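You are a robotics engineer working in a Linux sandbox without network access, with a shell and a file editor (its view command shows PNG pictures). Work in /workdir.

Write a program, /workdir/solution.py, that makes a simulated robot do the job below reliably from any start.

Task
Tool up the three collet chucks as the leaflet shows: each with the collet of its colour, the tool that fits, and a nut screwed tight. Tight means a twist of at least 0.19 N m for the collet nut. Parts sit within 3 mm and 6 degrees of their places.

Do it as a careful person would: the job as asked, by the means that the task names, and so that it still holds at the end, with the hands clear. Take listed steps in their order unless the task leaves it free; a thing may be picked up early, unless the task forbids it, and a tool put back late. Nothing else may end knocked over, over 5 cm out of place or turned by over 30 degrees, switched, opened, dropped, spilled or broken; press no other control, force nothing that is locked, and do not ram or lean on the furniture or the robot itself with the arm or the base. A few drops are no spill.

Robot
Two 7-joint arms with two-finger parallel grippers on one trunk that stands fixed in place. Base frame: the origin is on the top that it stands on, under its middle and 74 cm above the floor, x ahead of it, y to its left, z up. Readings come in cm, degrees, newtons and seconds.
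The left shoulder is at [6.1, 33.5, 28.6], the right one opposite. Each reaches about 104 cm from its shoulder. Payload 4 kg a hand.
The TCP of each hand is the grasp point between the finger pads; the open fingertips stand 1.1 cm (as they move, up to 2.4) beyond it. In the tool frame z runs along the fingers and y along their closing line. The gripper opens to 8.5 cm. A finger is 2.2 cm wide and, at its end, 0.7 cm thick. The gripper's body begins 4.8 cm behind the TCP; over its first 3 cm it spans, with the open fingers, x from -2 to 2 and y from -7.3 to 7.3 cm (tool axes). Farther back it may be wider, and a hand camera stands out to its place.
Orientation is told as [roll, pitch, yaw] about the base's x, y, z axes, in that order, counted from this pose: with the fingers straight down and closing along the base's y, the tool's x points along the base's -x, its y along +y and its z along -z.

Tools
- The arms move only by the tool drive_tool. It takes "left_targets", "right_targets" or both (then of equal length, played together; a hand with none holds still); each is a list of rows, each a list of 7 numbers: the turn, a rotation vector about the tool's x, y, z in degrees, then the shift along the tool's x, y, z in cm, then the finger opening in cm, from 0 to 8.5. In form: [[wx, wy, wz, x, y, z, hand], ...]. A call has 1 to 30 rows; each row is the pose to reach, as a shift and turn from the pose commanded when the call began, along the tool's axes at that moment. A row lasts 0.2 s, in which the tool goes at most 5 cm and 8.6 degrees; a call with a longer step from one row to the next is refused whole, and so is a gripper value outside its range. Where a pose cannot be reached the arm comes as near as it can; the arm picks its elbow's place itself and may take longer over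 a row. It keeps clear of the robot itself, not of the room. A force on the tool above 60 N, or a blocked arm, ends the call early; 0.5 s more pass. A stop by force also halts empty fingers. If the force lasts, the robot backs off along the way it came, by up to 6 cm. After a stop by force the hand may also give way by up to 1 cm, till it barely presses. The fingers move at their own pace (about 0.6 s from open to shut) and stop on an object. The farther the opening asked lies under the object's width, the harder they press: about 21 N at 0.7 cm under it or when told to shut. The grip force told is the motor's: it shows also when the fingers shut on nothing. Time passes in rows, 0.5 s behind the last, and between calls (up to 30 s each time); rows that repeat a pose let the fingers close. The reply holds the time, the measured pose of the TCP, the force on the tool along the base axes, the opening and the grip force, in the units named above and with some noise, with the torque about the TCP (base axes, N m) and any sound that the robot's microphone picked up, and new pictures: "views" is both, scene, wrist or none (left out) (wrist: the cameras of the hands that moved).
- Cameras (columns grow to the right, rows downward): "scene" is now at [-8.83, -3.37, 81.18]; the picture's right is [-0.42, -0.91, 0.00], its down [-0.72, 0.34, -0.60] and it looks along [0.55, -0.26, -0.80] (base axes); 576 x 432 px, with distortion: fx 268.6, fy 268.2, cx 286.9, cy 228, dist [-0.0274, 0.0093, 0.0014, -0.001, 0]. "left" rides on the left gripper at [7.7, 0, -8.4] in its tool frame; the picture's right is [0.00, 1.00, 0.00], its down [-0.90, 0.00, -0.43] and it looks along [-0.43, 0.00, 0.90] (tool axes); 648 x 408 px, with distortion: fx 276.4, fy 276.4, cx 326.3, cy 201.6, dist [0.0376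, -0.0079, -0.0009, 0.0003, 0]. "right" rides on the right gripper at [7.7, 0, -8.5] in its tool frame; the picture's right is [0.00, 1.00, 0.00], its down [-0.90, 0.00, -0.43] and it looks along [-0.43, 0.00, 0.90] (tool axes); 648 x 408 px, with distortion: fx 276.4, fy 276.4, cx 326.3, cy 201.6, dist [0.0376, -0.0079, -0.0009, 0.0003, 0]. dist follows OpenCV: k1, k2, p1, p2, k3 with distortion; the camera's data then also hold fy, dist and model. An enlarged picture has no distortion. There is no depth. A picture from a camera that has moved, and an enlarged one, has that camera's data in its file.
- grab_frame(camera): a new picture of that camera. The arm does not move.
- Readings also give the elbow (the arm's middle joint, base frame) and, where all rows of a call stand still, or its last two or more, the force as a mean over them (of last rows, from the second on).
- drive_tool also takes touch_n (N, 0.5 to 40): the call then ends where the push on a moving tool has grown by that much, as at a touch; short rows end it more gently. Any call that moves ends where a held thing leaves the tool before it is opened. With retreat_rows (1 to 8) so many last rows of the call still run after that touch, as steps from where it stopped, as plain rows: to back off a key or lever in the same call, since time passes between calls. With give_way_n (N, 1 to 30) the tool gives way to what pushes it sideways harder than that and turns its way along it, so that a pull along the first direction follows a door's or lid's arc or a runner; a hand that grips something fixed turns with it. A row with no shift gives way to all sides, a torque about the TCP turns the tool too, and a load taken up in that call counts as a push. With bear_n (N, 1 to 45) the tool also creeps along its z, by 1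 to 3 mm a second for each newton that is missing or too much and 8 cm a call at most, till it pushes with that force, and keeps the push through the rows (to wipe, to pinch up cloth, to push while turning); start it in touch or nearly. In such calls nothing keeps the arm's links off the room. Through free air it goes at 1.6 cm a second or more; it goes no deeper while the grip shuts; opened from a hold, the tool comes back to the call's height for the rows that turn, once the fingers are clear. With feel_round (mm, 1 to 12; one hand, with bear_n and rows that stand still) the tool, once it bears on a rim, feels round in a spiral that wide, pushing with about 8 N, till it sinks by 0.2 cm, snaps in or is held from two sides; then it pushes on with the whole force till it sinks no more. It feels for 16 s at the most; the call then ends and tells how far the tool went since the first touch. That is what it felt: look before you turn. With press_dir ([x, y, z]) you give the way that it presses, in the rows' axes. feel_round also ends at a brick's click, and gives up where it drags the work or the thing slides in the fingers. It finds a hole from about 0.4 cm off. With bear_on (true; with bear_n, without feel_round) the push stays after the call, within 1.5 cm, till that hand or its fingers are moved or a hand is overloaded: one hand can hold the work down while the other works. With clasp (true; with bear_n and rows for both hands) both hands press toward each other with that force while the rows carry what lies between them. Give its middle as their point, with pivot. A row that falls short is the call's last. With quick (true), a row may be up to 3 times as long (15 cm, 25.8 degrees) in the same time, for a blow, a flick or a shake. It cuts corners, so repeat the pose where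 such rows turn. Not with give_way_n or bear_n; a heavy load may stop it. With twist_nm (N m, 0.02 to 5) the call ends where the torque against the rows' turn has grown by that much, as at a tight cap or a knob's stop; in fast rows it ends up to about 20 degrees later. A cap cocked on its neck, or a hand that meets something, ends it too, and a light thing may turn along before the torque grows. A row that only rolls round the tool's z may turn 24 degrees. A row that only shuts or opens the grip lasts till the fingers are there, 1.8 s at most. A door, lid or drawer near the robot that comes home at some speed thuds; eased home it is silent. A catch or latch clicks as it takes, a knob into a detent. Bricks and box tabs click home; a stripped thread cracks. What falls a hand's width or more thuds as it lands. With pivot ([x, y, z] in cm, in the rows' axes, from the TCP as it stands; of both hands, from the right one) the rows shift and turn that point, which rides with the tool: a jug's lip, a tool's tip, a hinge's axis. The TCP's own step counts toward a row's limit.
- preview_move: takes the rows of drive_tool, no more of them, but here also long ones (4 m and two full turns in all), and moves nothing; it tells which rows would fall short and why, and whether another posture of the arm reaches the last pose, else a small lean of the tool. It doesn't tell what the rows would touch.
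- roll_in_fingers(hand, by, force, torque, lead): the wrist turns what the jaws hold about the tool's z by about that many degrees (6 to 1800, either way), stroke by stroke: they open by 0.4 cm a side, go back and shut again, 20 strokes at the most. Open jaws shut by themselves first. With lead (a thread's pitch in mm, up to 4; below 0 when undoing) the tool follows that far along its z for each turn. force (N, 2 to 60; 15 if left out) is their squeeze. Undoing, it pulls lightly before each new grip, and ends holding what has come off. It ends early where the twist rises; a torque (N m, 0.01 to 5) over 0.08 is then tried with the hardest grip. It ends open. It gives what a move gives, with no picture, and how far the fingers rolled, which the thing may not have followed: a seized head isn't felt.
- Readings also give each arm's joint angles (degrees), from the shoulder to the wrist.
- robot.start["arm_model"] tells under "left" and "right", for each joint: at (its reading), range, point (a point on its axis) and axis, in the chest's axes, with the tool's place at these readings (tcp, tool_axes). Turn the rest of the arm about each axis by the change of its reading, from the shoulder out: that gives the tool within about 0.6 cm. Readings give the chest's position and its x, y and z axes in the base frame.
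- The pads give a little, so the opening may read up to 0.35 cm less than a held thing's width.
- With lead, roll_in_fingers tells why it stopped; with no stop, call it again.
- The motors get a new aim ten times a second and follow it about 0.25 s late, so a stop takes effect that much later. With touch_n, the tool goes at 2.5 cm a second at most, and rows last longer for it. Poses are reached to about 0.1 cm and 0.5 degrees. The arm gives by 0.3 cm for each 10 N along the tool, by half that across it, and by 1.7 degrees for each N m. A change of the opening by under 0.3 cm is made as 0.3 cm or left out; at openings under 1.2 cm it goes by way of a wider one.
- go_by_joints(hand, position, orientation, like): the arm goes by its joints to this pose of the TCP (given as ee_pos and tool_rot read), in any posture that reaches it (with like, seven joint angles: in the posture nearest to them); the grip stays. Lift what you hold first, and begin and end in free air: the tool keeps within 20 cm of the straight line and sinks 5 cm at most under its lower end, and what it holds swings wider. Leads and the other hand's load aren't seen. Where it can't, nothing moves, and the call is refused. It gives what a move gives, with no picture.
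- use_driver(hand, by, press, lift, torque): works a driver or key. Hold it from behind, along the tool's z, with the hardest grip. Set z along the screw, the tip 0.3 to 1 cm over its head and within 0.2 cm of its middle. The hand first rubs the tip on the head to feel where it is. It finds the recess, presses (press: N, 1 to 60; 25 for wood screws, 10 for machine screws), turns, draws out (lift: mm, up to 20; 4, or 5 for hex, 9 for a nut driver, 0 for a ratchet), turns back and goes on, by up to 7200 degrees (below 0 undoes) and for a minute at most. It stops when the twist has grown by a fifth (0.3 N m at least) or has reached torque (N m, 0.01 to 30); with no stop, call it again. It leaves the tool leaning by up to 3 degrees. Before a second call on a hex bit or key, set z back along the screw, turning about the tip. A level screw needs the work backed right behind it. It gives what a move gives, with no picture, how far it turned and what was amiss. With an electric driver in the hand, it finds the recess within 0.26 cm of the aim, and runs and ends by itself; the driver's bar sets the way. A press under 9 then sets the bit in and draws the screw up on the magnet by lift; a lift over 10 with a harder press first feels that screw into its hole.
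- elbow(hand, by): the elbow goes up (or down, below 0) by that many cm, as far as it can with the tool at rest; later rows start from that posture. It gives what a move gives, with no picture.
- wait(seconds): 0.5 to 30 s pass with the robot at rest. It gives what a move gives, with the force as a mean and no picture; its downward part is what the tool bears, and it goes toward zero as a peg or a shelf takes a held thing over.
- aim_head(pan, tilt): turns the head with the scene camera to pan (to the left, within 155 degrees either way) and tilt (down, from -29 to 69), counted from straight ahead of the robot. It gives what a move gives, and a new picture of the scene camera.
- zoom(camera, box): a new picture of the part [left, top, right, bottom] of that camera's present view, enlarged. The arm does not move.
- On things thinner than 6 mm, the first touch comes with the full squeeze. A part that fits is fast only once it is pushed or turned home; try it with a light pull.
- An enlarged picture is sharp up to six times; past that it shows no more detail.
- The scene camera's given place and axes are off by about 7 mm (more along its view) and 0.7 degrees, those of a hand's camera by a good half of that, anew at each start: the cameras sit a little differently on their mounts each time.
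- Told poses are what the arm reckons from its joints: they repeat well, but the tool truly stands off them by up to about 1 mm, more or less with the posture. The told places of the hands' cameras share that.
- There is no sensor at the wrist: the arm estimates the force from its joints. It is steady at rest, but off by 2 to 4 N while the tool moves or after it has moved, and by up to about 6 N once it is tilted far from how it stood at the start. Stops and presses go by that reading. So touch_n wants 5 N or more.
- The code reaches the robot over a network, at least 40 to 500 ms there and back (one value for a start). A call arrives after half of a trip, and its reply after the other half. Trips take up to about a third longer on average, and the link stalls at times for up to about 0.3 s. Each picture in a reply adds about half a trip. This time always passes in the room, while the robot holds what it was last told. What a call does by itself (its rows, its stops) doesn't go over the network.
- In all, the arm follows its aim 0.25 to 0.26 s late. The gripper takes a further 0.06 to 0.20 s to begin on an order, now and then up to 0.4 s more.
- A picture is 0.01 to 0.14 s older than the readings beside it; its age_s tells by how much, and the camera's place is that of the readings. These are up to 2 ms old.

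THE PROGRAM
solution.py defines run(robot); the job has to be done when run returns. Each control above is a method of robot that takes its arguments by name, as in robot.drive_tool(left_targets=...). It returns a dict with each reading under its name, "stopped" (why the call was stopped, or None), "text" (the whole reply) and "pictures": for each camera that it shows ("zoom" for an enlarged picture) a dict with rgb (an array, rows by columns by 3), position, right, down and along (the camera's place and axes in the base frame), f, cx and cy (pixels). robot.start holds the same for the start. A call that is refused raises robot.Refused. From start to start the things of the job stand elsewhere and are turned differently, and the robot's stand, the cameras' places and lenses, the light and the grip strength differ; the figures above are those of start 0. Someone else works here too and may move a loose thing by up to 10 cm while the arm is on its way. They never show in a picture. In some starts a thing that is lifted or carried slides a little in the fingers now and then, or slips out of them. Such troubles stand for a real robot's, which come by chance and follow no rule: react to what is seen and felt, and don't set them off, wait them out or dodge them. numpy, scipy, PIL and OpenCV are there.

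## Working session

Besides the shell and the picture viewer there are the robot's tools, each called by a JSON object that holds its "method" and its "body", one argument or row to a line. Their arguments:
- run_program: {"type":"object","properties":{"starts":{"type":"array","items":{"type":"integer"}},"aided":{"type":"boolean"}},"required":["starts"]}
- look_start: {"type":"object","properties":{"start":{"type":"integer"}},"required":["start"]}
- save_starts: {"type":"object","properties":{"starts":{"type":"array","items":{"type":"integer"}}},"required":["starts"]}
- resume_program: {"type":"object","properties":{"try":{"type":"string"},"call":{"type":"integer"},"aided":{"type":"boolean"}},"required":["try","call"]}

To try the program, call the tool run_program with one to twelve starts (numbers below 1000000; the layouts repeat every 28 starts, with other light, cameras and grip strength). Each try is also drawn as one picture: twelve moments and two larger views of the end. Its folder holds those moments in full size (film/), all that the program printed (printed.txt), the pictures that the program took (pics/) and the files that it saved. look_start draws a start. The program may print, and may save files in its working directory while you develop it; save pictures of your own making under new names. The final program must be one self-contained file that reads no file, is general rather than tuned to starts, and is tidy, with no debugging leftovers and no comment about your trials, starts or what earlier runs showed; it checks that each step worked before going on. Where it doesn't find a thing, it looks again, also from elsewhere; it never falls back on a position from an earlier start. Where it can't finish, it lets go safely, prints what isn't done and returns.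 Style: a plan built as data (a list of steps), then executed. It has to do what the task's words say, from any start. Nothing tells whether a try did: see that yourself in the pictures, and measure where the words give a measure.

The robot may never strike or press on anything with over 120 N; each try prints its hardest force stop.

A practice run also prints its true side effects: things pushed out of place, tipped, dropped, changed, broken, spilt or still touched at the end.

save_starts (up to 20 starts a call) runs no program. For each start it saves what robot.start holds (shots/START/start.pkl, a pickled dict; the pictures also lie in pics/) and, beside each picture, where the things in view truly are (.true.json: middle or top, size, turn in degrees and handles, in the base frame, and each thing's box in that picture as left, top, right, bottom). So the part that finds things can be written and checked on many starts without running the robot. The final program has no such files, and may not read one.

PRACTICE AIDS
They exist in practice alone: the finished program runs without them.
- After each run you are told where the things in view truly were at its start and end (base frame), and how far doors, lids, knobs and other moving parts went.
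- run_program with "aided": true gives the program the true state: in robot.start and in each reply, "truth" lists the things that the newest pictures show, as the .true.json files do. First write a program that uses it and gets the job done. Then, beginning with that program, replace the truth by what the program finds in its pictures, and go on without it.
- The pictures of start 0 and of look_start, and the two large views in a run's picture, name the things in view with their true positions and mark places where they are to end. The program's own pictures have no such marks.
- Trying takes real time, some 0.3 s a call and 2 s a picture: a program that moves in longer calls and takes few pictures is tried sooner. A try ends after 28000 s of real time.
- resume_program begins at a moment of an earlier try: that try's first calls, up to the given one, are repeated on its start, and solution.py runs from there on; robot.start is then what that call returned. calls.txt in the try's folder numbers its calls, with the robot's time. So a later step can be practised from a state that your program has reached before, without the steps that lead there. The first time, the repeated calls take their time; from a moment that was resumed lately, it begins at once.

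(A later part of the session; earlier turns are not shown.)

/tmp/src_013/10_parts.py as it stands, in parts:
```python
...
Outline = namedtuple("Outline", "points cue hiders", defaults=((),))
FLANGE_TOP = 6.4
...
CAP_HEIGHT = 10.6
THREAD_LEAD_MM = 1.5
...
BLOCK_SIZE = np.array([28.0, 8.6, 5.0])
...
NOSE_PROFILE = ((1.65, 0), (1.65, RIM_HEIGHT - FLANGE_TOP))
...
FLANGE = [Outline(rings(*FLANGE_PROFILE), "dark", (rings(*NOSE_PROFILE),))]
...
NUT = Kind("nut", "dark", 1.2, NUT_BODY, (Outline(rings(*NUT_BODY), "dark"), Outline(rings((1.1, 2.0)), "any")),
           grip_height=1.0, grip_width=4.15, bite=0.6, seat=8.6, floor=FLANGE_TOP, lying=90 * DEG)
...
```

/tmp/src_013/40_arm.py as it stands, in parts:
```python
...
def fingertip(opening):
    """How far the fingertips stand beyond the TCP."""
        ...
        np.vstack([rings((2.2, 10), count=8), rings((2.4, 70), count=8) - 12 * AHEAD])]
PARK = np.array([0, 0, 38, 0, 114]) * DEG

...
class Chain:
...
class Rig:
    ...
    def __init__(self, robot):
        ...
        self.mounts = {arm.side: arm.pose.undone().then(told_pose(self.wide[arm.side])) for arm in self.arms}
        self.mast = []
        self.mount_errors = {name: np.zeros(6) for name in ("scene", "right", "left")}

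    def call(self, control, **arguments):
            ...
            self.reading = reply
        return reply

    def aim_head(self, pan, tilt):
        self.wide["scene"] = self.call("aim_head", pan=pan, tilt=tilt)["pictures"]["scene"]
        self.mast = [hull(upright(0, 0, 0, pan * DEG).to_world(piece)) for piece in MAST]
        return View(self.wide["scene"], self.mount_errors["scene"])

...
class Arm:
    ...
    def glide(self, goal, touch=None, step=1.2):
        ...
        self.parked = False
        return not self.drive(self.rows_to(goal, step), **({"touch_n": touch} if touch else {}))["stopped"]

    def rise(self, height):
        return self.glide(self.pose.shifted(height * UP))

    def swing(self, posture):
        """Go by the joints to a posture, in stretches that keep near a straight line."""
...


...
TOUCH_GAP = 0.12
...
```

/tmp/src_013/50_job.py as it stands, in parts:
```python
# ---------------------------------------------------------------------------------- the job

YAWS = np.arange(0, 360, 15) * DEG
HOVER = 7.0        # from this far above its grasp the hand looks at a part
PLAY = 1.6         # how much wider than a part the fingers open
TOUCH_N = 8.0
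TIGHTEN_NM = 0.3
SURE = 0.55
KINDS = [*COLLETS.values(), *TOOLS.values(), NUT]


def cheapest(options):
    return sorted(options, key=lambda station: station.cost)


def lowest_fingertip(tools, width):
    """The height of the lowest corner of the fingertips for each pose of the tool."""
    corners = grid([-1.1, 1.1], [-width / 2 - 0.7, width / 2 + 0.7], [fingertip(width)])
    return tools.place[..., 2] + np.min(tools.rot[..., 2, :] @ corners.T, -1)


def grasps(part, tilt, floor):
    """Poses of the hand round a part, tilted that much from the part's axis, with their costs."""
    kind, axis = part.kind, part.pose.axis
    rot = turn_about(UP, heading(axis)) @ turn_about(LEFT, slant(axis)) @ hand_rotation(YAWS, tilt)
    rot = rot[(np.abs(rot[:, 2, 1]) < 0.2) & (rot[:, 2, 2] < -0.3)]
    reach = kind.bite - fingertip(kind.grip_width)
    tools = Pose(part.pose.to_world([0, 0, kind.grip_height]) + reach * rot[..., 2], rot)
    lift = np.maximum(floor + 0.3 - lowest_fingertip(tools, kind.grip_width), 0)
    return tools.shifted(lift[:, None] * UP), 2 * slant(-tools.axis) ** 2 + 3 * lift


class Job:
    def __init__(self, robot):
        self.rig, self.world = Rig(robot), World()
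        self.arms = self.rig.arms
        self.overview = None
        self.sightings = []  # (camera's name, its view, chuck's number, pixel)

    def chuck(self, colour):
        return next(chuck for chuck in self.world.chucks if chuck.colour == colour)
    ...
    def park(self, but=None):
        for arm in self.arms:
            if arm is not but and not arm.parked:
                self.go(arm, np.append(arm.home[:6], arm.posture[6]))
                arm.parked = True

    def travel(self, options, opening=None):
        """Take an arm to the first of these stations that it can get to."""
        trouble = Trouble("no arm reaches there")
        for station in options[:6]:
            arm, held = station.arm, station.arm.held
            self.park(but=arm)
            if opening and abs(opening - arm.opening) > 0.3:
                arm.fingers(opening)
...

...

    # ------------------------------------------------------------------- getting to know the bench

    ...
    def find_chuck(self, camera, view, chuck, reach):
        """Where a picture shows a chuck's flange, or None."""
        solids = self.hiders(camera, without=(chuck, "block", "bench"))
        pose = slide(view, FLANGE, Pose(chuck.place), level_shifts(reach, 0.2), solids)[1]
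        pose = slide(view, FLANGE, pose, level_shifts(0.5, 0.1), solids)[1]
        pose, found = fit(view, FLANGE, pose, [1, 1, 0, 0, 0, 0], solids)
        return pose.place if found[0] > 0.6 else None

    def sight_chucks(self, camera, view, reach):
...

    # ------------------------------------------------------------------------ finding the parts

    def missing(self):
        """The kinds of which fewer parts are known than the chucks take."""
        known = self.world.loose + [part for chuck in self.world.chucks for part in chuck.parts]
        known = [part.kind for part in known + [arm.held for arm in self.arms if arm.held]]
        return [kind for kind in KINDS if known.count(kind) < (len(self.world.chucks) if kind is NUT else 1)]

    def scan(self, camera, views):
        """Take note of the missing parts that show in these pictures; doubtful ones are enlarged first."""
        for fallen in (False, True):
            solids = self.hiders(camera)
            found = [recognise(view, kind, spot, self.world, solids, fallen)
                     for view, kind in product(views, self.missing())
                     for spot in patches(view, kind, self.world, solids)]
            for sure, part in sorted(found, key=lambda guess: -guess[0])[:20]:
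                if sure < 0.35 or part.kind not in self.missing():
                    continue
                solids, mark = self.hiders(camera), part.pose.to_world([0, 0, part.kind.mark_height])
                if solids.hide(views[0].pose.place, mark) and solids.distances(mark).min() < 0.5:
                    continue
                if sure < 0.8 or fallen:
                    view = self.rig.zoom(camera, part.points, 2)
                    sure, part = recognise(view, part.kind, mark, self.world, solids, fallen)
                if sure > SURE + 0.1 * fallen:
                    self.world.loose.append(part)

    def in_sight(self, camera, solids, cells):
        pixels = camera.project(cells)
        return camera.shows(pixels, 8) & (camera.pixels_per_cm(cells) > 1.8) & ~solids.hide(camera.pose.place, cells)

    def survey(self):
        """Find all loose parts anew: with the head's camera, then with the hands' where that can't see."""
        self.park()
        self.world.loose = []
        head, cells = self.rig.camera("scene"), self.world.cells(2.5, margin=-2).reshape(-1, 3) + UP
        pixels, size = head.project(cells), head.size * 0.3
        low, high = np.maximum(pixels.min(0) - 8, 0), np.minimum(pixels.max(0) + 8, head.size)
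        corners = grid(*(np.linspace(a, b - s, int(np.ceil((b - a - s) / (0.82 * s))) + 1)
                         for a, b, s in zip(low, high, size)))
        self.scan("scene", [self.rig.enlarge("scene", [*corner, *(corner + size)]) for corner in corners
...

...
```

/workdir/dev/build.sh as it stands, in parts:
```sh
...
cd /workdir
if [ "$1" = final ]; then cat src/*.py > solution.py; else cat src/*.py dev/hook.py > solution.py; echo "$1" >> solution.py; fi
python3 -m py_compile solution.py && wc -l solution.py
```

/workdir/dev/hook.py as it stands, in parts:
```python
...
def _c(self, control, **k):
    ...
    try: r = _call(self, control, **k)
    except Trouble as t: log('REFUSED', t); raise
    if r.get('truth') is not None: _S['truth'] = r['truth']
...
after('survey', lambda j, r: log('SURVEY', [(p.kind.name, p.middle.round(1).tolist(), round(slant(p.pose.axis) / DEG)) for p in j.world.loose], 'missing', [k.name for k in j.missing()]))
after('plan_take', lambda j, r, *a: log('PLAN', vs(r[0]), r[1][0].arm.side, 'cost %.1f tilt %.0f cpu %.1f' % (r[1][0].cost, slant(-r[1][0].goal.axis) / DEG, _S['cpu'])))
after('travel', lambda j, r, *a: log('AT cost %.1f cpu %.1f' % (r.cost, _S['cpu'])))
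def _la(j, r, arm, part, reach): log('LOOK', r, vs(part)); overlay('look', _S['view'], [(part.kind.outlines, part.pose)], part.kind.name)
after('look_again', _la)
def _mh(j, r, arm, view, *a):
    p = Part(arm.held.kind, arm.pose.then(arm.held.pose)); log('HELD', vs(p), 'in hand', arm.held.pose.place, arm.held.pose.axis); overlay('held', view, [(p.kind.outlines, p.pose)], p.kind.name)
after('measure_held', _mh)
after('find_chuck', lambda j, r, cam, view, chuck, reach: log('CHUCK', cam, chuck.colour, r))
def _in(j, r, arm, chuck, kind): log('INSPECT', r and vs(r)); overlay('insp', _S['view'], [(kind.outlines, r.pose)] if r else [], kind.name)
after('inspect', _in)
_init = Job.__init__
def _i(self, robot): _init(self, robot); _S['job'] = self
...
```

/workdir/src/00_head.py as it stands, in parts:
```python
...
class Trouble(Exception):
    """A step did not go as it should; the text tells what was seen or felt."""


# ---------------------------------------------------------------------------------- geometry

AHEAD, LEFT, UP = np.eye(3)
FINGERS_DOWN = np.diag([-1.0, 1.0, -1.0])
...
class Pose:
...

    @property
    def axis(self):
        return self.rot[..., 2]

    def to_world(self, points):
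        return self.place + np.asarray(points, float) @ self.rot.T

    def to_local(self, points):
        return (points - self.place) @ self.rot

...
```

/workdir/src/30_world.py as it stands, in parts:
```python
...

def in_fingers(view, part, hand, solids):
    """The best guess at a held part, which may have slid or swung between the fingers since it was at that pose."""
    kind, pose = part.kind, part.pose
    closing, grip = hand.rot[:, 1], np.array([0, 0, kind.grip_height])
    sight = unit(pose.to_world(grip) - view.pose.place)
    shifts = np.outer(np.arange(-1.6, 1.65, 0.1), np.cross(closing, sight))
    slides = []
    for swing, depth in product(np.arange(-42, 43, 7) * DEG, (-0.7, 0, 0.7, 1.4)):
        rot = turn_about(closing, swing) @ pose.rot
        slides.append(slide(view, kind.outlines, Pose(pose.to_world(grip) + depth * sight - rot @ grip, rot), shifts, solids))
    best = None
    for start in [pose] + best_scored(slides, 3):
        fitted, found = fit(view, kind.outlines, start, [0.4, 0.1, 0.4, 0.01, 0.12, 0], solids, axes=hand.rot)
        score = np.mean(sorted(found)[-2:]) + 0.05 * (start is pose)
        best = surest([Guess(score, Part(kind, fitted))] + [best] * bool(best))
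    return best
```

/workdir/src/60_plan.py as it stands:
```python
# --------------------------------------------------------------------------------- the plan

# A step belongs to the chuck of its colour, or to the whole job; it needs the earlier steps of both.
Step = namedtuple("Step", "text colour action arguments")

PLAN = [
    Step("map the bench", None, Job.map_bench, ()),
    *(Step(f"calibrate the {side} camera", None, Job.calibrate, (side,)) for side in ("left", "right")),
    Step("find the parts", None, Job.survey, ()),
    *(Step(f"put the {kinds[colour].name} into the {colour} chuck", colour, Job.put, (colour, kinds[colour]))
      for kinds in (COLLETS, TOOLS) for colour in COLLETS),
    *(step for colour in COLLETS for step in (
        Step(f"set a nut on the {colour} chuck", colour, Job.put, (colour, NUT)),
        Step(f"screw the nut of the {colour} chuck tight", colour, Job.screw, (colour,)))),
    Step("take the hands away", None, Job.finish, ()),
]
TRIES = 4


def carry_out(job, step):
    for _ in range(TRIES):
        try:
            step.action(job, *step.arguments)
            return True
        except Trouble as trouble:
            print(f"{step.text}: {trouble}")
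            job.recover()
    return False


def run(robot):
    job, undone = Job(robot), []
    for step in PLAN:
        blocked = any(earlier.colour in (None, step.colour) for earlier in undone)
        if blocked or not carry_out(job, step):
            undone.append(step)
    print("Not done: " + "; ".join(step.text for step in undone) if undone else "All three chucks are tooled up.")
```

View /tmp/m.png

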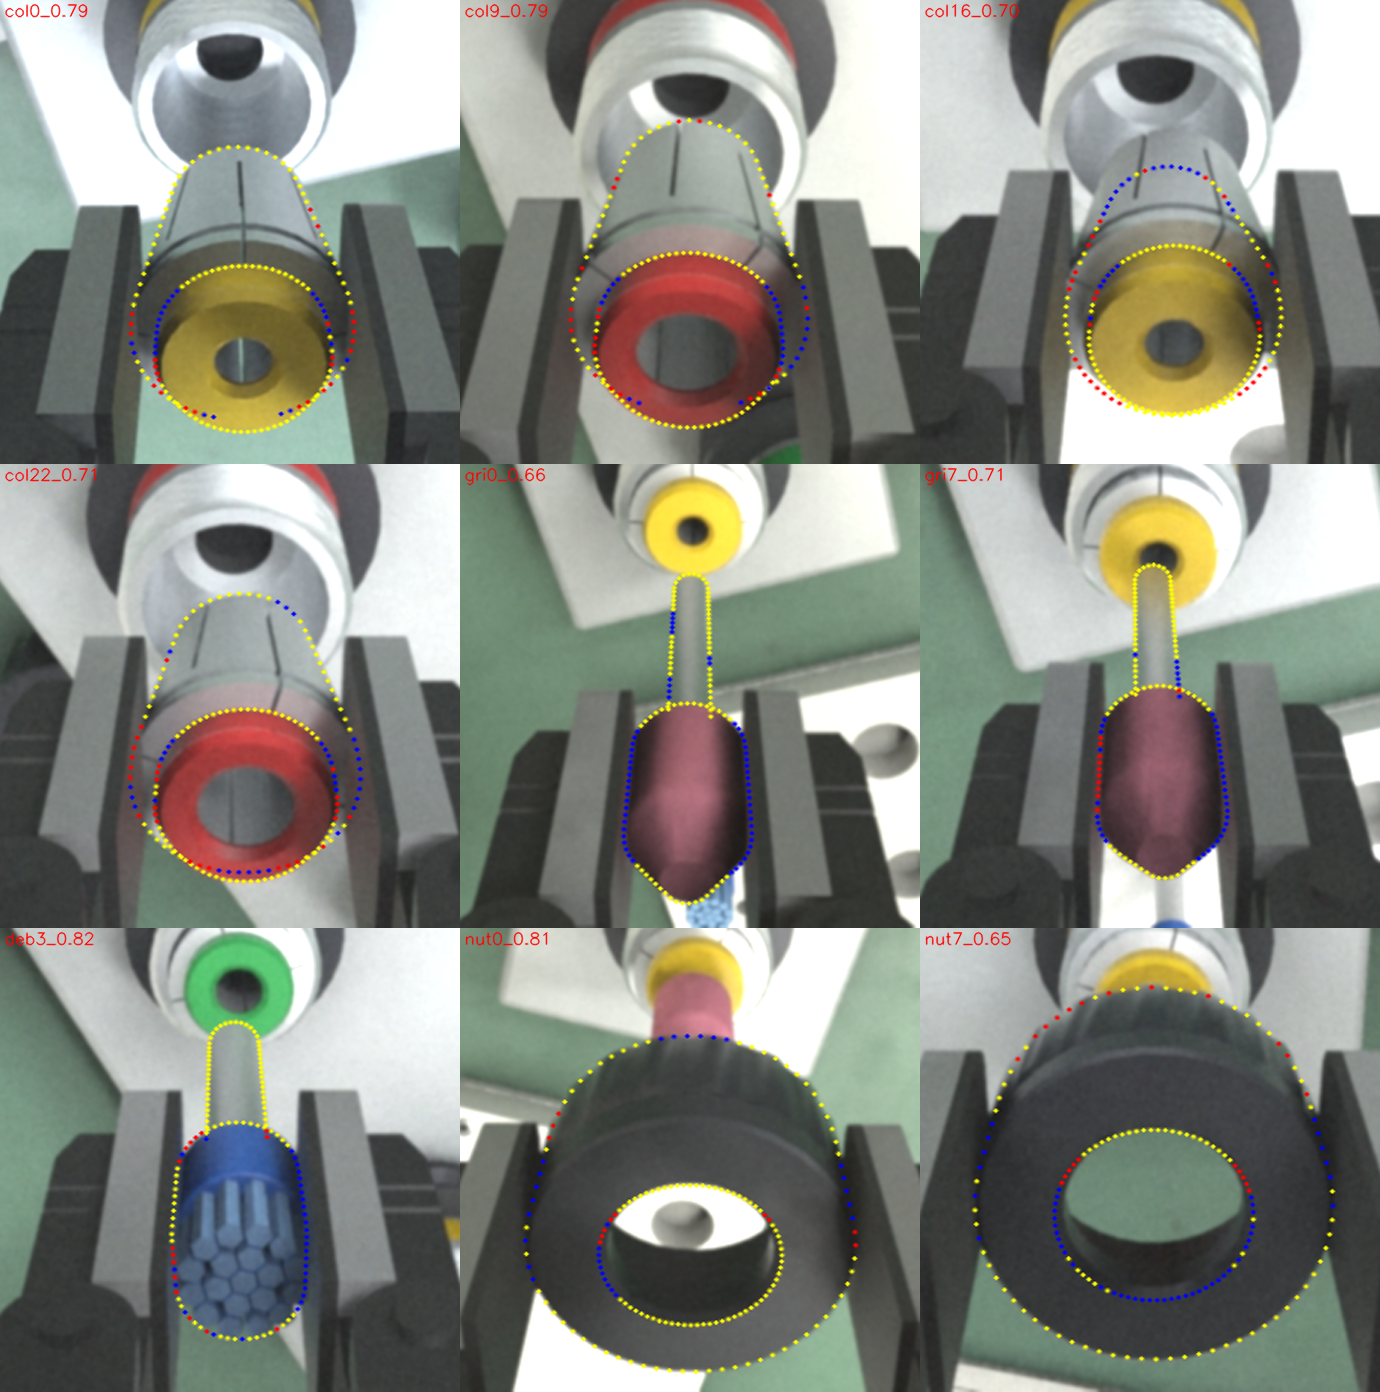

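```bash
cd /workdir; python3 - <<'E'
p='src/30_world.py'; s=open(p).read()
i=s.index('def in_fingers')
s=s[:i]+'''def in_fingers(view, part, hand, solids):
    """The best guess at a held part, which may have slid or swung between the fingers since it was at that pose."""
    kind, pose = part.kind, part.pose
    closing, grip = hand.rot[:, 1], np.array([0, 0, kind.grip_height])
    shifts = np.outer([-0.1, 0, 0.1], hand.rot[:, 0])
    slides = []
    for swing, drop in product(np.arange(-15, 16, 5) * DEG, np.arange(-0.4, 1.7, 0.2)):
        rot = turn_about(closing, swing) @ pose.rot
        slid = Pose(pose.to_world(grip) - drop * UP - rot @ grip, rot)
        score, slid = slide(view, kind.outlines, slid, shifts, solids)
        slides.append((score - 0.3 * abs(swing), slid))
    guesses = []
    for start, bonus in zip([pose] + best_scored(slides, 1), (0.06, 0)):
        fitted, found = fit(view, kind.outlines, start, [0.08, 0.1, 0.04, 0.01, 0.01, 0], solids, axes=hand.rot)
        guesses.append(Guess(np.mean(sorted(found)[-2:]) + bonus, Part(kind, fitted)))
    return surest(guesses)


'''
open(p,'w').write(s)

p='src/40_arm.py'; s=open(p).read()
s=s.replace('''PARK = np.array''','''HEAD = rings((7, 74), (11, 83), (7, 93), count=8) - 11 * AHEAD
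PARK = np.array''')
s=s.replace('''        self.mast = []
''','''        self.mast, self.head = [], []
''')
s=s.replace('''        self.mast = [hull(upright(0, 0, 0, pan * DEG).to_world(piece)) for piece in MAST]
''','''        *self.mast, self.head = [hull(upright(0, 0, 0, pan * DEG).to_world(piece)) for piece in MAST + [HEAD]]
''')
i=s.index('    def swing(self, posture):'); j=s.index('# ------------------------------------------------------------------------------'[:40],i)
s=s[:i]+'''    def swing(self, posture, halvings=2):
        """Go by the joints to a posture, in stretches that keep near a straight line."""
        self.parked = False
        start, goal = self.posture, self.chain.forward(posture)[0]
        places = self.chain.forward(np.linspace(start, posture, 11))[0].place
        if (norm(places - np.linspace(places[0], places[-1], 11)).max() < 12
                and places[:, 2].min() > places[[0, -1], 2].min() - 2.5):
            angles = Rotation.from_matrix(goal.rot @ FINGERS_DOWN).as_euler("xyz", degrees=True)
            try:
                reply = self.rig.call("go_by_joints", hand=self.side, position=goal.place.tolist(),
                                      orientation=angles.tolist(), like=(posture / DEG).tolist())
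            except Trouble:
                halvings -= 1
                if halvings < 0:
                    raise
            else:
                if reply["stopped"] or norm(self.pose.place - goal.place) > 2:
                    self.check_grip()
                    raise Trouble(f"the {self.side} arm was stopped on its way: {reply['stopped']}")
                return
        self.swing((start + posture) / 2, halvings)
        self.swing(posture, halvings)

    def check_grip(self):
        if self.held and self.width < 0.25:
            kind, self.held = self.held.kind, None
            raise Slipped(f"the {kind.name} slipped out of the fingers")


'''+s[j:]
s=s.replace('''        return not self.drive(self.rows_to(goal, step), **({"touch_n": touch} if touch else {}))["stopped"]

    def rise(self, height):
        return self.glide(self.pose.shifted(height * UP))
''','''        stopped = self.drive(self.rows_to(goal, step), **({"touch_n": touch} if touch else {}))["stopped"]
        self.check_grip()
        return not stopped

    def rise(self, height):
        return self.glide(self.pose.shifted(height * UP), step=0.8)

    def feel_down(self, force, width_mm):
        """Bear straight down and feel round for a hole."""
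        down = -self.pose.rot[2]
        self.drive([[0] * 6 + [self.opening]] * 3, bear_n=force, feel_round=width_mm, press_dir=down.tolist())
        self.check_grip()
''')
s=s.replace('''    @property
    def spheres(self):
        return hand_spheres(self.width, self.held)
''','''    @property
    def spheres(self):
        return hand_spheres(self.width, self.held)

    @property
    def load(self):
        """The held part where it is now."""
        return Part(self.held.kind, self.pose.then(self.held.pose))
''')
open(p,'w').write(s)
p='src/00_head.py'; s=open(p).read()
s=s.replace('''seen or felt."""
''','''seen or felt."""


class Slipped(Trouble):
    """A held part has left the fingers."""
''')
open(p,'w').write(s)

p='src/50_job.py'; s=open(p).read()
a=s.index('    # ------------------------------------------------------------------- getting to know the bench')
b=s.index('    # ------------------------------------------------------------------------ finding the parts')
middle=s[a:b]
middle=middle.replace('''        """Where a picture shows a chuck's flange, or None."""
        solids = self.hiders(camera, without=(chuck, "block", "bench"))
        pose = slide(view, FLANGE, Pose(chuck.place), level_shifts(reach, 0.2), solids)[1]
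        pose = slide(view, FLANGE, pose, level_shifts(0.5, 0.1), solids)[1]
        pose, found = fit(view, FLANGE, pose, [1, 1, 0, 0, 0, 0], solids)
        return pose.place if found[0] > 0.6 else None
''','''        """Where a picture shows a chuck, by its flange and by the cap of a collet in it; or None."""
        solids, outlines = self.hiders(camera, without=(chuck, "block", "bench")), [FLANGE]
        if len(chuck.parts) == 1:
            cap = chuck.parts[0].kind
            outlines.append(Outline(cap.outlines[0].points + (cap.rest - FLANGE_TOP) * UP, cap.mark))
        pose = slide(view, outlines, Pose(chuck.place), level_shifts(reach, 0.2), solids)[1]
        pose = slide(view, outlines, pose, level_shifts(0.5, 0.1), solids)[1]
        pose, found = fit(view, outlines, pose, [1, 1, 0, 0, 0, 0], solids)
        return pose.place if max(found) > 0.6 else None
''')
top='''# ---------------------------------------------------------------------------------- the job

YAWS = np.arange(0, 360, 15) * DEG
TILTS = np.array([0, -7, 7, -14, 14, -22, 22, -30, 30, -38, 38, -45, 45, -52, -58, -66, -75]) * DEG
HOVER = 7.0   # from this far above its grasp the hand looks at a part
WIDER = 1.6   # how much wider than a part the fingers open
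TOUCH_N = 8.0
TIGHTEN_NM = 0.3
SURE = 0.55


def cheapest(options):
    return sorted(options, key=lambda station: station.cost)


def lowest_fingertip(tools, width):
    """The height of the lowest corner of the fingertips for each pose of the tool."""
    corners = grid([-1.1, 1.1], [-width / 2 - 0.7, width / 2 + 0.7], [fingertip(width)])
    return tools.place[..., 2] + np.min(tools.rot[..., 2, :] @ corners.T, -1)


def grasps(part, yaws, tilt, floor):
    """Poses of the hand round a part, with the fingertips above the floor, and their costs."""
    kind, rot = part.kind, hand_rotation(yaws, tilt)
    tip, grip = fingertip(kind.grip_width), part.pose.to_world([0, 0, kind.grip_height])
    tools = Pose(grip + (kind.bite - tip) * rot[..., 2], rot)
    lift = np.maximum(floor + 0.25 - lowest_fingertip(tools, kind.grip_width), 0)
    tools = tools.shifted(lift[:, None] * UP)
    if part.lies:
        along = np.arange(-3, 3, 0.05)[:, None] * part.pose.axis
        x, _, z = tools[0].to_local(grip + along).T
        on_pad = (np.abs(x) < 1.1) & (z < tip) & (z > tip - 2.5)
        if on_pad.sum() < 12:
            return tools, lift + np.inf
        tools = tools.shifted(-along[on_pad].mean(0))
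    return tools, 2 * tilt ** 2 + 3 * lift


def hand_poses(held, places, lean):
    """Poses of the hand, closing level, that bring a held part's foot to these places with its axis at that slant."""
    swing = np.arctan2(held.pose.axis[0], -held.pose.axis[2])
    rot = np.vstack([hand_rotation(YAWS, sign * lean - swing) for sign in ((1, -1) if lean else (1,))])
    rot, places = np.tile(rot, (len(places), 1, 1)), np.repeat(places, len(rot), 0)
    return Pose(places - rot @ held.pose.place, rot)


class Job:
    def __init__(self, robot):
        self.rig, self.world = Rig(robot), World()
        self.arms = self.rig.arms
        self.overview = None
        self.sightings = []  # (camera's name, its view, chuck's number, pixel)
        self.disproved = []  # parts that were not where the head's camera had shown them
        self.last_seen = None

    def chuck(self, colour):
        return next(chuck for chuck in self.world.chucks if chuck.colour == colour)

    # ------------------------------------------------------------------------- moving about

    def obstacles(self, arm):
        """What an arm has to keep clear of. One arm works at a time; the other waits at home."""
        other = next(other for other in self.arms if other is not arm)
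        return Solids(self.world.hulls(cautious=True) + self.rig.mast + [self.rig.head] + other.hulls(other.home))

    def hiders(self, camera, without=()):
        """What may stand in a camera's way."""
        robot = [arm.finger_hulls(arm.pose) if arm.side == camera else arm.hulls(arm.posture) for arm in self.arms]
        loads = [hull(arm.load.points) for arm in self.arms if arm.held]
        return Solids(self.world.hulls(without) + self.rig.mast + sum(robot, []) + loads)

    def go(self, arm, posture):
        for stop in route(arm, posture, self.obstacles(arm)):
            arm.swing(stop)

    def park(self, but=None):
        for arm in self.arms:
            if arm is not but and not arm.parked:
                self.go(arm, np.append(arm.home[:6], arm.posture[6]))
                arm.parked = True

    def travel(self, options, opening=None):
        """Take an arm to the first of these stations that it can get to."""
        trouble = Trouble("no arm reaches there")
        for station in options[:6]:
            self.park(but=station.arm)
            if opening and abs(opening - station.arm.opening) > 0.3:
                station.arm.fingers(opening)
            try:
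                self.go(station.arm, station.posture)
                return station
            except Slipped:
                raise
            except Trouble as latest:
                trouble = latest
        raise trouble

    def viewpoints(self, arm, target, distance, tilts):
        """Poses of the hand in which its camera looks straight at the target, with their costs."""
        yaw, tilt = grid(YAWS, np.array(tilts) * DEG).T
        rot, mount = hand_rotation(yaw, tilt), self.rig.mounts[arm.side]
        return Pose(target - apply(rot, mount.place + distance * mount.axis), rot), tilt ** 2

'''
rest='''    # ------------------------------------------------------------------------ finding the parts

    def missing(self):
        """The kinds of which fewer parts are known than the chucks take."""
        known = self.world.loose + [part for chuck in self.world.chucks for part in chuck.parts]
        known = [part.kind for part in known + [arm.held for arm in self.arms if arm.held]]
        return [kind for kind in KINDS if known.count(kind) < (len(self.world.chucks) if kind is NUT else 1)]

    def credible(self, camera, part):
        return camera != "scene" or not any(other.kind is part.kind and norm(other.mark - part.mark) < 2.5
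                                            for other in self.disproved)

    def scan(self, camera, views):
        """Take note of the missing parts that show in these pictures; doubtful ones are enlarged first."""
        for fallen in (False, True):
            solids = self.hiders(camera)
            guesses = [recognise(view, kind, spot, self.world, solids, fallen)
                       for view, kind in product(views, self.missing())
                       for spot in patches(view, kind, self.world, solids)]
            for sure, part in sorted(guesses, key=lambda guess: -guess.sure)[:20]:
                if sure < 0.35 or part.kind not in self.missing() or not self.credible(camera, part):
                    continue
                solids = self.hiders(camera)
                if solids.hide(views[0].pose.place, part.mark) and solids.distances(part.mark).min() < 0.5:
                    continue
                if sure < 0.85 or fallen:
                    view = self.rig.zoom(camera, part.points, 2)
                    sure, part = surest(recognise(view, part.kind, part.mark, self.world, solids, either)
                                        for either in (False, True))
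                if sure > SURE and self.credible(camera, part):
                    self.world.loose.append(part)

    def inspect(self, camera, chuck, kinds):
        """The part of one of these kinds that a camera shows on the chuck's axis, or None."""
        view = self.rig.zoom(camera, np.array([chuck.at(BLOCK_SIZE[2]), chuck.at(CAP_HEIGHT + 4)]), 3)
        place = self.find_chuck(camera, view, chuck, 0.6)
        solids = self.hiders(camera, without=[part for part in chuck.parts if part.kind in kinds])
        sure, part = surest(sitting(view, kind, chuck.place if place is None else place, solids) for kind in kinds)
        return part if sure > SURE - 0.1 else None

    def in_sight(self, camera, solids, cells):
        pixels = camera.project(cells)
        return camera.shows(pixels, 8) & (camera.pixels_per_cm(cells) > 1.8) & ~solids.hide(camera.pose.place, cells)

    def survey(self):
        """Look for the missing parts with the head's camera: on the chucks, and then all over the bench."""
        self.park()
        for chuck in self.world.chucks:
            kinds = [kind for kind in self.missing() if kind not in [part.kind for part in chuck.parts]]
            part = self.inspect("scene", chuck, kinds) if self.last_seen is not None and kinds else None
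            if part and self.credible("scene", part):
                self.world.loose.append(part)
        if self.missing():
            head, cells = self.rig.camera("scene"), self.world.cells(2.5, margin=-2).reshape(-1, 3) + UP
            pixels, size = head.project(cells), head.size * 0.3
            low, high = np.maximum(pixels.min(0) - 8, 0), np.minimum(pixels.max(0) + 8, head.size)
            corners = grid(*(np.linspace(a, b - s, int(np.ceil((b - a - s) / (0.82 * s))) + 1)
                             for a, b, s in zip(low, high, size)))
            self.scan("scene", [self.rig.enlarge("scene", [*corner, *(corner + size)]) for corner in corners
                                if np.all((pixels > corner) & (pixels < corner + size), 1).any()])

    def search(self, kind):
        """Look for a part with the hands' cameras, first where it is likeliest and the head's can't see."""
        head, solids = self.rig.camera("scene"), self.hiders("scene")
        cells = self.world.cells(2.5, margin=-2).reshape(-1, 3) + UP
        cells = cells[solids.distances(cells)[:, 1:].min(1) > 0.3]
        seen = np.all([self.in_sight(head, solids, cells + shift) for shift in rings((2, 0), count=4)], 0)
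        chances = np.where(seen, 0.01, 1.0) / (1 + (norm(cells - self.world.block.place) / 35) ** 4)
        if self.last_seen is not None:
            chances += np.where(seen, 0.5, 3.0) / (1 + (norm((cells - self.last_seen)[:, :2]) / 12) ** 4)
        for _ in range(14):
            if self.loose(kind):
                return
            target = cells[np.argmax((norm(cells[:, None] - cells) < 8) @ chances * np.sqrt(chances))]
            near = norm(cells - target) < 16
            fixed = Solids(self.world.hulls() + self.rig.mast + [arm.hulls(arm.home)[0] for arm in self.arms])
            options = []
            for arm, distance in product(self.arms, (28, 40)):
                goals, costs = self.viewpoints(arm, target, distance, (-50, -25, 0, 20))
                cameras = [self.rig.camera(arm.side, goals[i]) for i in range(len(costs))]
                gain = [self.in_sight(camera, fixed, cells[near]) for camera in cameras] @ chances[near] / chances[near].sum()
                costs = np.where(gain > 0.1, costs + 6 * (1 - gain), np.inf)
                options += stations(arm, goals, costs, 0, hand_spheres(8.5), self.obstacles(arm))
            try:
                side = self.travel(cheapest(options), 8.5).arm.side
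            except Trouble:
                chances[norm(cells - target) < 9] *= 0.003
                continue
            view = self.rig.look(side)
            self.scan(side, [view])
            shown = self.in_sight(view, self.hiders(side), cells) & (view.pixels_per_cm(cells) > 6)
            chances[shown | (norm(cells - target) < 4)] *= 0.003

    def loose(self, kind):
        return [part for part in self.world.loose if part.kind is kind]

    def locate(self, kind):
        """The loose parts of a kind. If none is known they are sought, in the end with all that is known in doubt."""
        for anew in (False, True):
            if anew and not self.loose(kind):
                self.world.loose, self.disproved = [], []
            for seek in (self.survey, lambda: self.search(kind)):
                if not self.loose(kind):
                    seek()
        if not self.loose(kind):
            raise Trouble(f"no {kind.name} was found")
        return self.loose(kind)

    # --------------------------------------------------------------------------- taking a part

    def floor_under(self, part):
        """What the fingertips have to stay above when they take this part."""
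        if any(norm((part.middle - chuck.place)[:2]) < 1.5 for chuck in self.world.chucks):
            return part.kind.floor
        return max(part.points[:, 2].min() - 0.1, self.world.surface(part.middle))

    def placings(self, arm, held, chuck, solids):
        """Stations from which the held part goes straight down into the chuck, as far as the fingers allow."""
        kind = held.kind
        goals = hand_poses(held, [chuck.at(kind.rest + 0.05)], 0)
        short = max(kind.floor + 0.25 - lowest_fingertip(goals, kind.grip_width).min(), 0)
        costs = 2 * short + 1.5 * slant(-goals.axis) ** 2
        return stations(arm, goals.shifted(short * UP), costs, chuck.top + 2.5 - kind.rest - short,
                        hand_spheres(kind.grip_width + WIDER), solids)

    def restings(self, arm, held, solids):
        """Stations at which the held part is set down on a free spot of the bench, upright if that can be."""
        kind, cells = held.kind, self.world.cells(3, margin=-10).reshape(-1, 3)
        room = solids.distances(cells + UP)[:, 1:].min(1)
        cells = cells[np.argsort(np.abs(norm(cells - arm.chain.shoulder) - 58) - 4 * np.minimum(room, 12))[:3]]
        for lean in [0] * kind.stands + [kind.lying]:
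            foot = -np.min(rings(*kind.profile, count=4) @ turn_about(LEFT, lean)[2])
            goals = hand_poses(held, cells + (foot + 0.05) * UP, lean)
            short = np.maximum(0.25 - lowest_fingertip(goals, kind.grip_width), 0)
            costs = np.where(short < 1, 3 * short + 1.5 * slant(-goals.axis) ** 2, np.inf)
            options = stations(arm, goals.shifted(short[:, None] * UP), costs, 4,
                               hand_spheres(kind.grip_width + WIDER), solids)
            if options:
                return options
        return []

    def plan_take(self, parts, onward):
        """One of the parts and the stations for taking it with a grasp that serves onward too; or None."""
        lowest, best, solids = np.inf, None, {arm: self.obstacles(arm) for arm in self.arms}
        for tilt, part, arm in product(TILTS, parts, self.arms):
            for yaws in heading(part.pose.axis) + np.array([[0], [np.pi]]) if part.lies else [YAWS]:
                goals, costs = grasps(part, yaws, tilt, self.floor_under(part))
                costs = costs + 2.5 * abs(tilt) * (not part.lies) + 0.4 * arm.parked
                if costs.min() + 1.5 > lowest:
                    continue
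                takes = stations(arm, goals, costs, HOVER, hand_spheres(part.kind.grip_width + WIDER), solids[arm])
                if takes and takes[0].cost < lowest:
                    puts = onward(arm, Part(part.kind, takes[0].goal.undone().then(part.pose)), solids[arm])
                    if puts and takes[0].cost + puts[0].cost < lowest:
                        lowest, best = takes[0].cost + puts[0].cost, (part, takes)
        return best

    def look_again(self, arm, part):
        """Measure a loose part from above it. If it isn't there, it is forgotten and sought around."""
        view = self.rig.zoom(arm.side, part.points, 2.2)
        solids = self.hiders(arm.side, without=[part])
        if self.floor_under(part) > BLOCK_SIZE[2] + 1:
            place = min((chuck.place for chuck in self.world.chucks), key=lambda place: norm(place - part.middle))
            sure, seen = sitting(view, part.kind, place, solids)
        else:
            sure, seen = settle(view, part.kind, part.pose, solids, 1.6)
            if sure < 0.85 or part.lies:
                others = [recognise(view, part.kind, seen.mark, self.world, solids, fallen) for fallen in (False, True)]
                sure, seen = surest([Guess(sure + 0.04, seen)] + others)
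        if sure > SURE - 0.1:
            part.pose = seen.pose
            return True
        self.forget(arm, part)
        return False

    def forget(self, arm, part):
        self.world.loose.remove(part)
        self.disproved.append(part)
        self.last_seen = part.middle
        self.scan(arm.side, [self.rig.look(arm.side)])

    def take(self, kind, chuck):
        """Pick up a loose part of this kind, if possible as the chuck needs it; returns the arm that holds it."""
        for _ in range(6):
            parts = self.locate(kind)
            plan = (self.plan_take(parts, lambda arm, held, solids: self.placings(arm, held, chuck, solids))
                    or self.plan_take(parts, self.restings))
            if not plan:
                self.disproved += parts
                self.world.loose = [part for part in self.world.loose if part not in parts]
                raise Trouble(f"the {kind.name} is out of reach")
            part, options = plan
            station = self.travel(options, kind.grip_width + WIDER)
            arm, planned = station.arm, part.pose
            if not self.look_again(arm, part):
                continue
            change = Pose(part.pose.place, turn_between(planned.axis, part.pose.axis) @ planned.rot)
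            goal = change.then(planned.undone().then(station.goal))
            if (norm(goal.place - station.goal.place) > 1.2 or planned.axis @ part.pose.axis < np.cos(5 * DEG)
                    or descent_gaps(goal[None], HOVER, arm.spheres, self.obstacles(arm)).min() < TOUCH_GAP / 2):
                continue
            arm.glide(goal.shifted(HOVER * UP))
            gripped = arm.glide(goal, TOUCH_N, step=0.5) and self.grip(arm, part)
            self.last_seen = part.middle
            arm.rise(HOVER)
            if gripped:
                return arm
        raise Trouble(f"the {kind.name} could not be taken")

    def grip(self, arm, part):
        """With the open fingers round a part: see that it is still there, centre them on it and shut them."""
        kind, view = part.kind, self.rig.zoom(arm.side, part.points, 1.2)
        sure, seen = settle(view, kind, part.pose, self.hiders(arm.side, without=[part]), 0.6)
        if sure < 0.3:
            return False
        shift = (seen.mark - part.mark) * [1, 1, 0] * (sure > SURE)
        if norm(shift) > 0.15:
            arm.glide(arm.pose.shifted(shift), TOUCH_N, step=0.2)
        arm.fingers(0)
        if abs(arm.width - kind.grip_width + 0.1) > 0.4:
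            arm.fingers(kind.grip_width + WIDER)
            return False
        pose = arm.pose.undone().then(part.pose.shifted(shift))
        rot, grip = turn_about(LEFT, np.arctan2(pose.axis[0], pose.axis[2])), [0, 0, kind.grip_height]
        arm.held = Part(kind, Pose(pose.to_world(grip) * [1, 0, 1] - rot @ grip, rot))
        self.world.loose.remove(part)
        return True

    # ---------------------------------------------------------------------- putting it in a chuck

    def measure_held(self, arm, view):
        """Measure how the part sits in the fingers."""
        sure, part = in_fingers(view, arm.load, arm.pose, Solids(self.world.hulls()))
        if sure > 0.3:
            arm.held = Part(part.kind, arm.pose.undone().then(part.pose))

    def align(self, arm, chuck, height):
        """Bring the held part upright onto the chuck's axis, with its foot at that height."""
        for _ in range(6):
            view = self.rig.zoom(arm.side, np.vstack([arm.load.points, chuck.place + FLANGE.points]), 0.8)
            self.measure_held(arm, view)
            pose, place = arm.load.pose, self.find_chuck(arm.side, view, chuck, 0.6)
            place = chuck.place if place is None else place
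            straight = slant(pose.axis) < 1.2 * DEG
            wanted = Pose(np.append(place[:2], height), pose.rot if straight else turn_between(pose.axis, UP) @ pose.rot)
            off = wanted.place - pose.place
            if straight and norm(off[:2]) < arm.held.kind.play and abs(off[2]) < 0.3:
                return
            goal = wanted.then(arm.held.pose.undone())
            if slant(pose.axis) > 8 * DEG:
                self.travel(self.placings(arm, arm.held, chuck, self.obstacles(arm)))
            else:
                arm.glide(goal, step=0.4)

    def insert(self, arm, chuck):
        kind = arm.held.kind
        options = self.placings(arm, arm.held, chuck, self.obstacles(arm))
        if not options:
            raise Trouble(f"the {kind.name} has to be set down and taken in another way")
        self.travel(options)
        for attempt in range(4):
            self.align(arm, chuck, chuck.top + 0.6)
            depth = min(arm.load.pose.place[2] - kind.rest - 0.05,
                        lowest_fingertip(arm.pose, kind.grip_width) - kind.floor - 0.2)
            goal = arm.pose.shifted(-depth * UP)
            arm.glide(goal, TOUCH_N, step=0.2)
            allowed = 0.25 if kind is NUT else 0.4 * depth
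            if attempt and kind in TOOLS.values() and arm.pose.place[2] - goal.place[2] > allowed:
                arm.feel_down(TOUCH_N, 4)
            if arm.pose.place[2] - goal.place[2] < allowed:
                return self.release(arm)
            arm.glide(goal.shifted(depth * UP), step=0.5)
        raise Trouble(f"the {kind.name} does not go into the {chuck.colour} chuck")

    def release(self, arm):
        part, arm.held = arm.load, None
        self.last_seen = part.middle
        arm.fingers(part.kind.grip_width + WIDER)
        arm.rise(HOVER - 2)
        return part

    def put(self, colour, kind):
        """Put a part into the chuck of that colour and see that it sits there."""
        chuck = self.chuck(colour)
        arm = self.take(kind, chuck)
        self.insert(arm, chuck)
        part = self.inspect(arm.side, chuck, [kind])
        if part is None:
            raise Trouble(f"the {kind.name} did not stay in the {colour} chuck")
        high = part.pose.place[2] - kind.rest
        if high > 0.3:
            self.world.loose.append(part)
            raise Trouble(f"the {kind.name} sits {high:.1f} cm high in the {colour} chuck")
        chuck.parts.append(Part(kind, Pose(chuck.at(kind.rest))))

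    # ------------------------------------------------------------------------------- screwing

    def screwings(self, arm, chuck):
        """Stations over a nut, dearer where the elbow's swing with the strokes brings it near something."""
        solids, spheres = self.obstacles(arm), hand_spheres(NUT.grip_width + WIDER)
        for station in stations(arm, *grasps(chuck.parts[-1], YAWS, 0, NUT.floor), HOVER, spheres, solids):
            postures, gaps = np.tile(station.posture, (2, 1)), []
            for angle in np.arange(0, 100, 10) * DEG:
                rolled = station.goal.then(Pose(np.zeros((2, 3)), turn_about(UP, [angle, -angle])))
                postures = arm.chain.follow(postures, rolled)[0]
                gaps.append(arm.chain.link_gaps(postures, spheres, solids).min(0))
            yield station._replace(cost=station.cost + 0.3 * np.sum(np.maximum(10 - np.min(gaps, 0), 0))
                                   + abs(station.posture[6]))

    def screw(self, colour):
        """Screw the nut down till the twist is reached, and see that it is down."""
        chuck = self.chuck(colour)
        if chuck.parts[-1].kind is not NUT:
            self.put(colour, NUT)
        options = cheapest(station for arm in self.arms for station in self.screwings(arm, chuck))
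        station = self.travel(options, NUT.grip_width + WIDER)
        arm = station.arm
        place = self.find_chuck(arm.side, self.rig.zoom(arm.side, chuck.place + FLANGE.points, 1.5), chuck, 0.6)
        goal = station.goal if place is None else station.goal.shifted(place - chuck.place)
        arm.glide(goal.shifted(HOVER * UP))
        if not arm.glide(goal, TOUCH_N, step=0.5):
            arm.rise(HOVER)
            raise Trouble(f"the fingers met something over the {colour} chuck")
        arm.glide(goal)
        for _ in range(4):
            stopped = self.rig.call("roll_in_fingers", hand=arm.side, by=1800, force=20, torque=TIGHTEN_NM,
                                    lead=THREAD_LEAD_MM)["stopped"]
            if stopped:
                break
        arm.fingers(NUT.grip_width + WIDER)
        arm.rise(HOVER - 2)
        nut = self.inspect(arm.side, chuck, [NUT])
        if nut is None or nut.pose.place[2] > NUT.rest - 0.2 and not stopped:
            chuck.parts.pop()
            self.world.loose += [nut] * bool(nut)
            raise Trouble(f"the nut has not caught the thread of the {colour} chuck")
        chuck.parts[-1] = Part(NUT, Pose(chuck.at(nut.pose.place[2])))
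        if "twist" not in str(stopped) or nut.pose.place[2] > NUT_SEAT + 0.3:
            raise Trouble(f"the nut of the {colour} chuck is not down and tight")

    # ------------------------------------------------------------------------------- recovering

    def set_down(self, arm):
        """Set the held part down on a free spot, or else on what is right under it."""
        try:
            arm.glide(self.travel(self.restings(arm, arm.held, self.obstacles(arm))).goal, TOUCH_N, step=0.4)
        except Slipped:
            raise
        except Trouble:
            for _ in range(8):
                if not arm.glide(arm.pose.shifted(-8 * UP), TOUCH_N, step=0.5):
                    break
        self.world.loose.append(self.release(arm))

    def recover(self):
        """Leave the hands empty after something went wrong."""
        for arm in self.arms:
            try:
                if arm.held:
                    self.set_down(arm)
            except Trouble as trouble:
                print(f"emptying the {arm.side} hand: {trouble}")
            if not arm.parked:
                self.last_seen = arm.pose.place


'''
open(p,'w').write(top+middle+rest)
open('src/60_plan.py','w').write('''# --------------------------------------------------------------------------------- the plan

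# A step is left out if an earlier step of one of the groups that it needs could not be done.
Step = namedtuple("Step", "text group needs action arguments")


def bench_step(text, action, *arguments):
    return Step(text, "bench", {"bench"}, action, arguments)


def chuck_step(text, action, colour, *arguments):
    return Step(text, colour, {"bench", colour}, action, (colour, *arguments))


PLAN = [
    bench_step("map the bench", Job.map_bench),
    *(bench_step(f"calibrate the {side} camera", Job.calibrate, side) for side in ("left", "right")),
    bench_step("find the parts", Job.survey),
    *(chuck_step(f"put the {kinds[colour].name} into the {colour} chuck", Job.put, colour, kinds[colour])
      for kinds in (COLLETS, TOOLS) for colour in COLLETS),
    *(step for colour in COLLETS for step in (
        chuck_step(f"set a nut on the {colour} chuck", Job.put, colour, NUT),
        chuck_step(f"screw the nut of the {colour} chuck tight", Job.screw, colour))),
    Step("take the hands away", "end", set(), Job.park, ()),
]
TRIES = 5


def carry_out(job, step):
    for _ in range(TRIES):
        try:
            step.action(job, *step.arguments)
            return True
        except Trouble as trouble:
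            print(f"{step.text}: {trouble}")
            job.recover()
    return False


def run(robot):
    job, undone = Job(robot), []
    for step in PLAN:
        if any(earlier.group in step.needs for earlier in undone) or not carry_out(job, step):
            undone.append(step)
    print("Not done: " + "; ".join(step.text for step in undone) if undone else "All three chucks are tooled up.")
''')

p='dev/hook.py'; s=open(p).read()
s=s.replace("except Trouble as t: log('REFUSED', t); raise","except Trouble as t: _S['n'] -= 1; log('REFUSED', t, {a: np.round(b, 0) if a != 'hand' else b for a, b in k.items() if a in ('hand', 'position', 'orientation', 'like')}); raise")
s=s.replace("""    return r
Rig.call""","""    for arm in self.arms:
        if arm.held and side and _S['truth']:
            t = tru(arm.held.kind, arm.load.middle)
            if t: log('  INHAND', t['name'], 'true-believed', arm.pose.rot.T @ (t['centre'] - arm.load.middle), 'dz %.2f' % (t['centre'][2] - arm.load.middle[2]), 'tilt', t['tilt'], 'vs %.0f' % (slant(arm.load.pose.axis) / DEG))
    return r
_gl = Arm.glide
def _g(self, goal, *a, **k):
    p0 = self.pose; r = _gl(self, goal, *a, **k)
    if r: log('  GL', self.side[0], goal.place - p0.place, self.pose.place - goal.place, turn_vector(self.pose.rot @ goal.rot.T) / DEG)
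    return r
Arm.glide = _g
Rig.call""")
s=s.replace("lambda j, r, *a: log('PLAN',","lambda j, r, *a: r and log('PLAN',")
s=s.replace("def _la(j, r, arm, part, reach):","def _la(j, r, arm, part):")
s=s.replace("def _in(j, r, arm, chuck, kind): log('INSPECT', r and vs(r)); overlay('insp', _S['view'], [(kind.outlines, r.pose)] if r else [], kind.name)","def _in(j, r, cam, chuck, kinds): log('INSPECT', cam, chuck.colour, r and vs(r), 'sure %.2f' % _S.get('sure', 0)); overlay('insp', _S['view'], [(r.kind.outlines, r.pose)] if r else [], (r.kind if r else kinds[0]).name)")
s=s.replace("log('LOOK', r, vs(part))","log('LOOK', r, vs(part), 'sure %.2f' % _S.get('sure', 0))")
s=s.replace("arm.held.pose.axis); overlay","arm.held.pose.axis, 'sure %.2f' % _S.get('sure', 0)); overlay")
s=s.replace("_init = Job.__init__","""def _gr(j, r, arm, part): log('GRIP', r, vs(part), 'sure %.2f' % _S.get('sure', 0), arm.held and arm.held.pose.place); overlay('grip', _S['view'], [(part.kind.outlines, part.pose)], part.kind.name)
after('grip', _gr)
after('scan', lambda j, r, cam, views: log('SCAN', cam, [vs(p) for p in j.world.loose if cam != 'scene' or _S['n'] > 40][-2:], 'missing', [k.name for k in j.missing()], 'cpu %.1f' % _S['cpu']))
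def _sure(name):
    g = globals()[name]
    def w(*a, **k):
        r = g(*a, **k); _S['sure'] = r.sure; return r
    globals()[name] = w
for _n in ('surest', 'settle'): _sure(_n)
_init = Job.__init__""")
open(p,'w').write(s)
E
cat > dev/t11.py <<'E'
exec(open('dev/t1.py').read())
rng=np.random.default_rng(0)
for sw in (0,0.5,-0.7,1.4,2.5):
    held=Part(NUT,Pose(np.array([.3,0,2.]),turn_about(LEFT,np.pi+sw)))
    for lean in (0,1.4):
        g=hand_poses(held,np.array([[50.,0,3]]),lean); p=g.then(held.pose); print(sw,lean,slant(p.axis).min().round(2),slant(p.axis).max().round(2),np.ptp(p.place,axis=0),end=' | ')
    print()
print([(k.name,k.radius,k.length,len(k.profile),round(k.lying/DEG)) for k in KINDS])
# seated checks on saved pictures
for f in sorted(glob.glob('runs/013_*/k*insp.pkl')):
    d=L(f); r=d['read']; cp=np.array(d['pic']['position']); side=min(('left','right'),key=lambda s:norm(np.array(r[s+'_ee_pos'])-cp))
    v=View(d['pic'],d['errs'][side]); kind=next(k for k in KINDS if k.name==d['keep']); ee=np.array(r[side+'_ee_pos'])
    t=min((t for t in d['truth'] if t['name'].endswith(d['keep'])),key=lambda t:norm(np.array(t['centre'])-ee))
    pose=slide(v,[FLANGE],Pose(np.append(t['centre'][:2],6.4)),level_shifts(.6,.1),NONE)[1]; pose=fit(v,[FLANGE],pose,[1,1,0,0,0,0],NONE)[0]
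    S=Solids([BENCH_TOP,hull(pose.place+rings(*NOSE_PROFILE))]+([hull(rings((1,9),(1,10.6))+pose.place*[1,1,0])] if not kind.stands else []))
    s,p=sitting(v,kind,pose.place,S); o=max(sitting(v,k,pose.place,S).sure for k in ([NUT] if kind is not NUT else [TOOLS['red']])+[TOOLS['red']]*(kind in COLLETS.values()))
    print(f[9:-9],kind.name[:8],'%.2f dz %.2f other %.2f'%(s,p.middle[2]-t['centre'][2],o),end=' | ')
E
python3 dev/t11.py
```

```text
0 0 0.0 0.0 [0. 0. 0.] | 0 1.4 1.4 1.4 [0. 0. 0.] | 
0.5 0 0.0 0.0 [0. 0. 0.] | 0.5 1.4 1.4 1.4 [0. 0. 0.] | 
-0.7 0 0.0 0.0 [0. 0. 0.] | -0.7 1.4 1.4 1.4 [0. 0. 0.] | 
1.4 0 0.0 0.0 [0. 0. 0.] | 1.4 1.4 1.4 1.4 [0. 0. 0.] | 
2.5 0 0.0 0.0 [0. 0. 0.] | 2.5 1.4 1.4 1.4 [0. 0. 0.] | 
[('yellow collet', np.float64(1.26), np.float64(3.4), 8, 82), ('green collet', np.float64(1.26), np.float64(3.4), 8, 82), ('red collet', np.float64(1.26), np.float64(3.4), 8, 82), ('grinding point', np.float64(0.73), np.float64(6.97), 7, 85), ('deburring brush', np.float64(0.73), np.float64(6.95), 7, 86), ('edge finder', np.float64(0.68), np.float64(7.0), 13, 88), ('nut', np.float64(2.03), np.float64(2.0), 6, 90)]
start0/k047 yellow c 1.00 dz -0.03 other 0.13 | start0/k065 green co 0.99 dz -0.21 other 0.08 | start0/k092 red coll 0.99 dz -0.05 other 0.00 | start0/k118 grinding 0.70 dz 0.04 other -0.06 | start0/k136 deburrin 0.67 dz -0.09 other -0.08 | start0/k154 edge fin 0.68 dz -0.14 other 0.09 | start0/k433 nut 0.74 dz -0.02 other -0.11 | start0/k443 nut 0.58 dz -0.03 other -0.41 | start0/k461 nut 0.88 dz 0.02 other -0.01 | start0/k471 nut 0.74 dz -0.02 other -0.69 | start13/k060 yellow c 0.97 dz -0.21 other 0.01 | start13/k096 green co 0.96 dz -0.22 other 0.01 | start13/k134 red coll 0.96 dz -0.27 other 0.18 | start13/k157 grinding 0.70 dz -0.42 other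 -0.01 | start13/k183 deburrin 0.60 dz -0.65 other -0.03 | start13/k203 edge fin 0.84 dz -0.52 other 0.03 | start13/k279 nut 0.67 dz -0.02 other -0.03 | start13/k289 nut 0.69 dz -0.31 other -0.00 | start13/k328 nut 0.64 dz -0.06 other -0.75 | start13/k338 nut 0.69 dz -0.05 other -0.60 | start20/k248 green co 0.98 dz -0.10 other 0.00 | start20/k268 red coll 1.00 dz -0.11 other 0.16 | start20/k292 deburrin 0.69 dz -0.16 other -0.07 | start20/k307 edge fin 0.70 dz -0.28 other 0.13 | start20/k560 nut 0.70 dz -0.03 other -0.76 | start20/k572 nut 0.64 dz -0.10 other -0.32 | 
```

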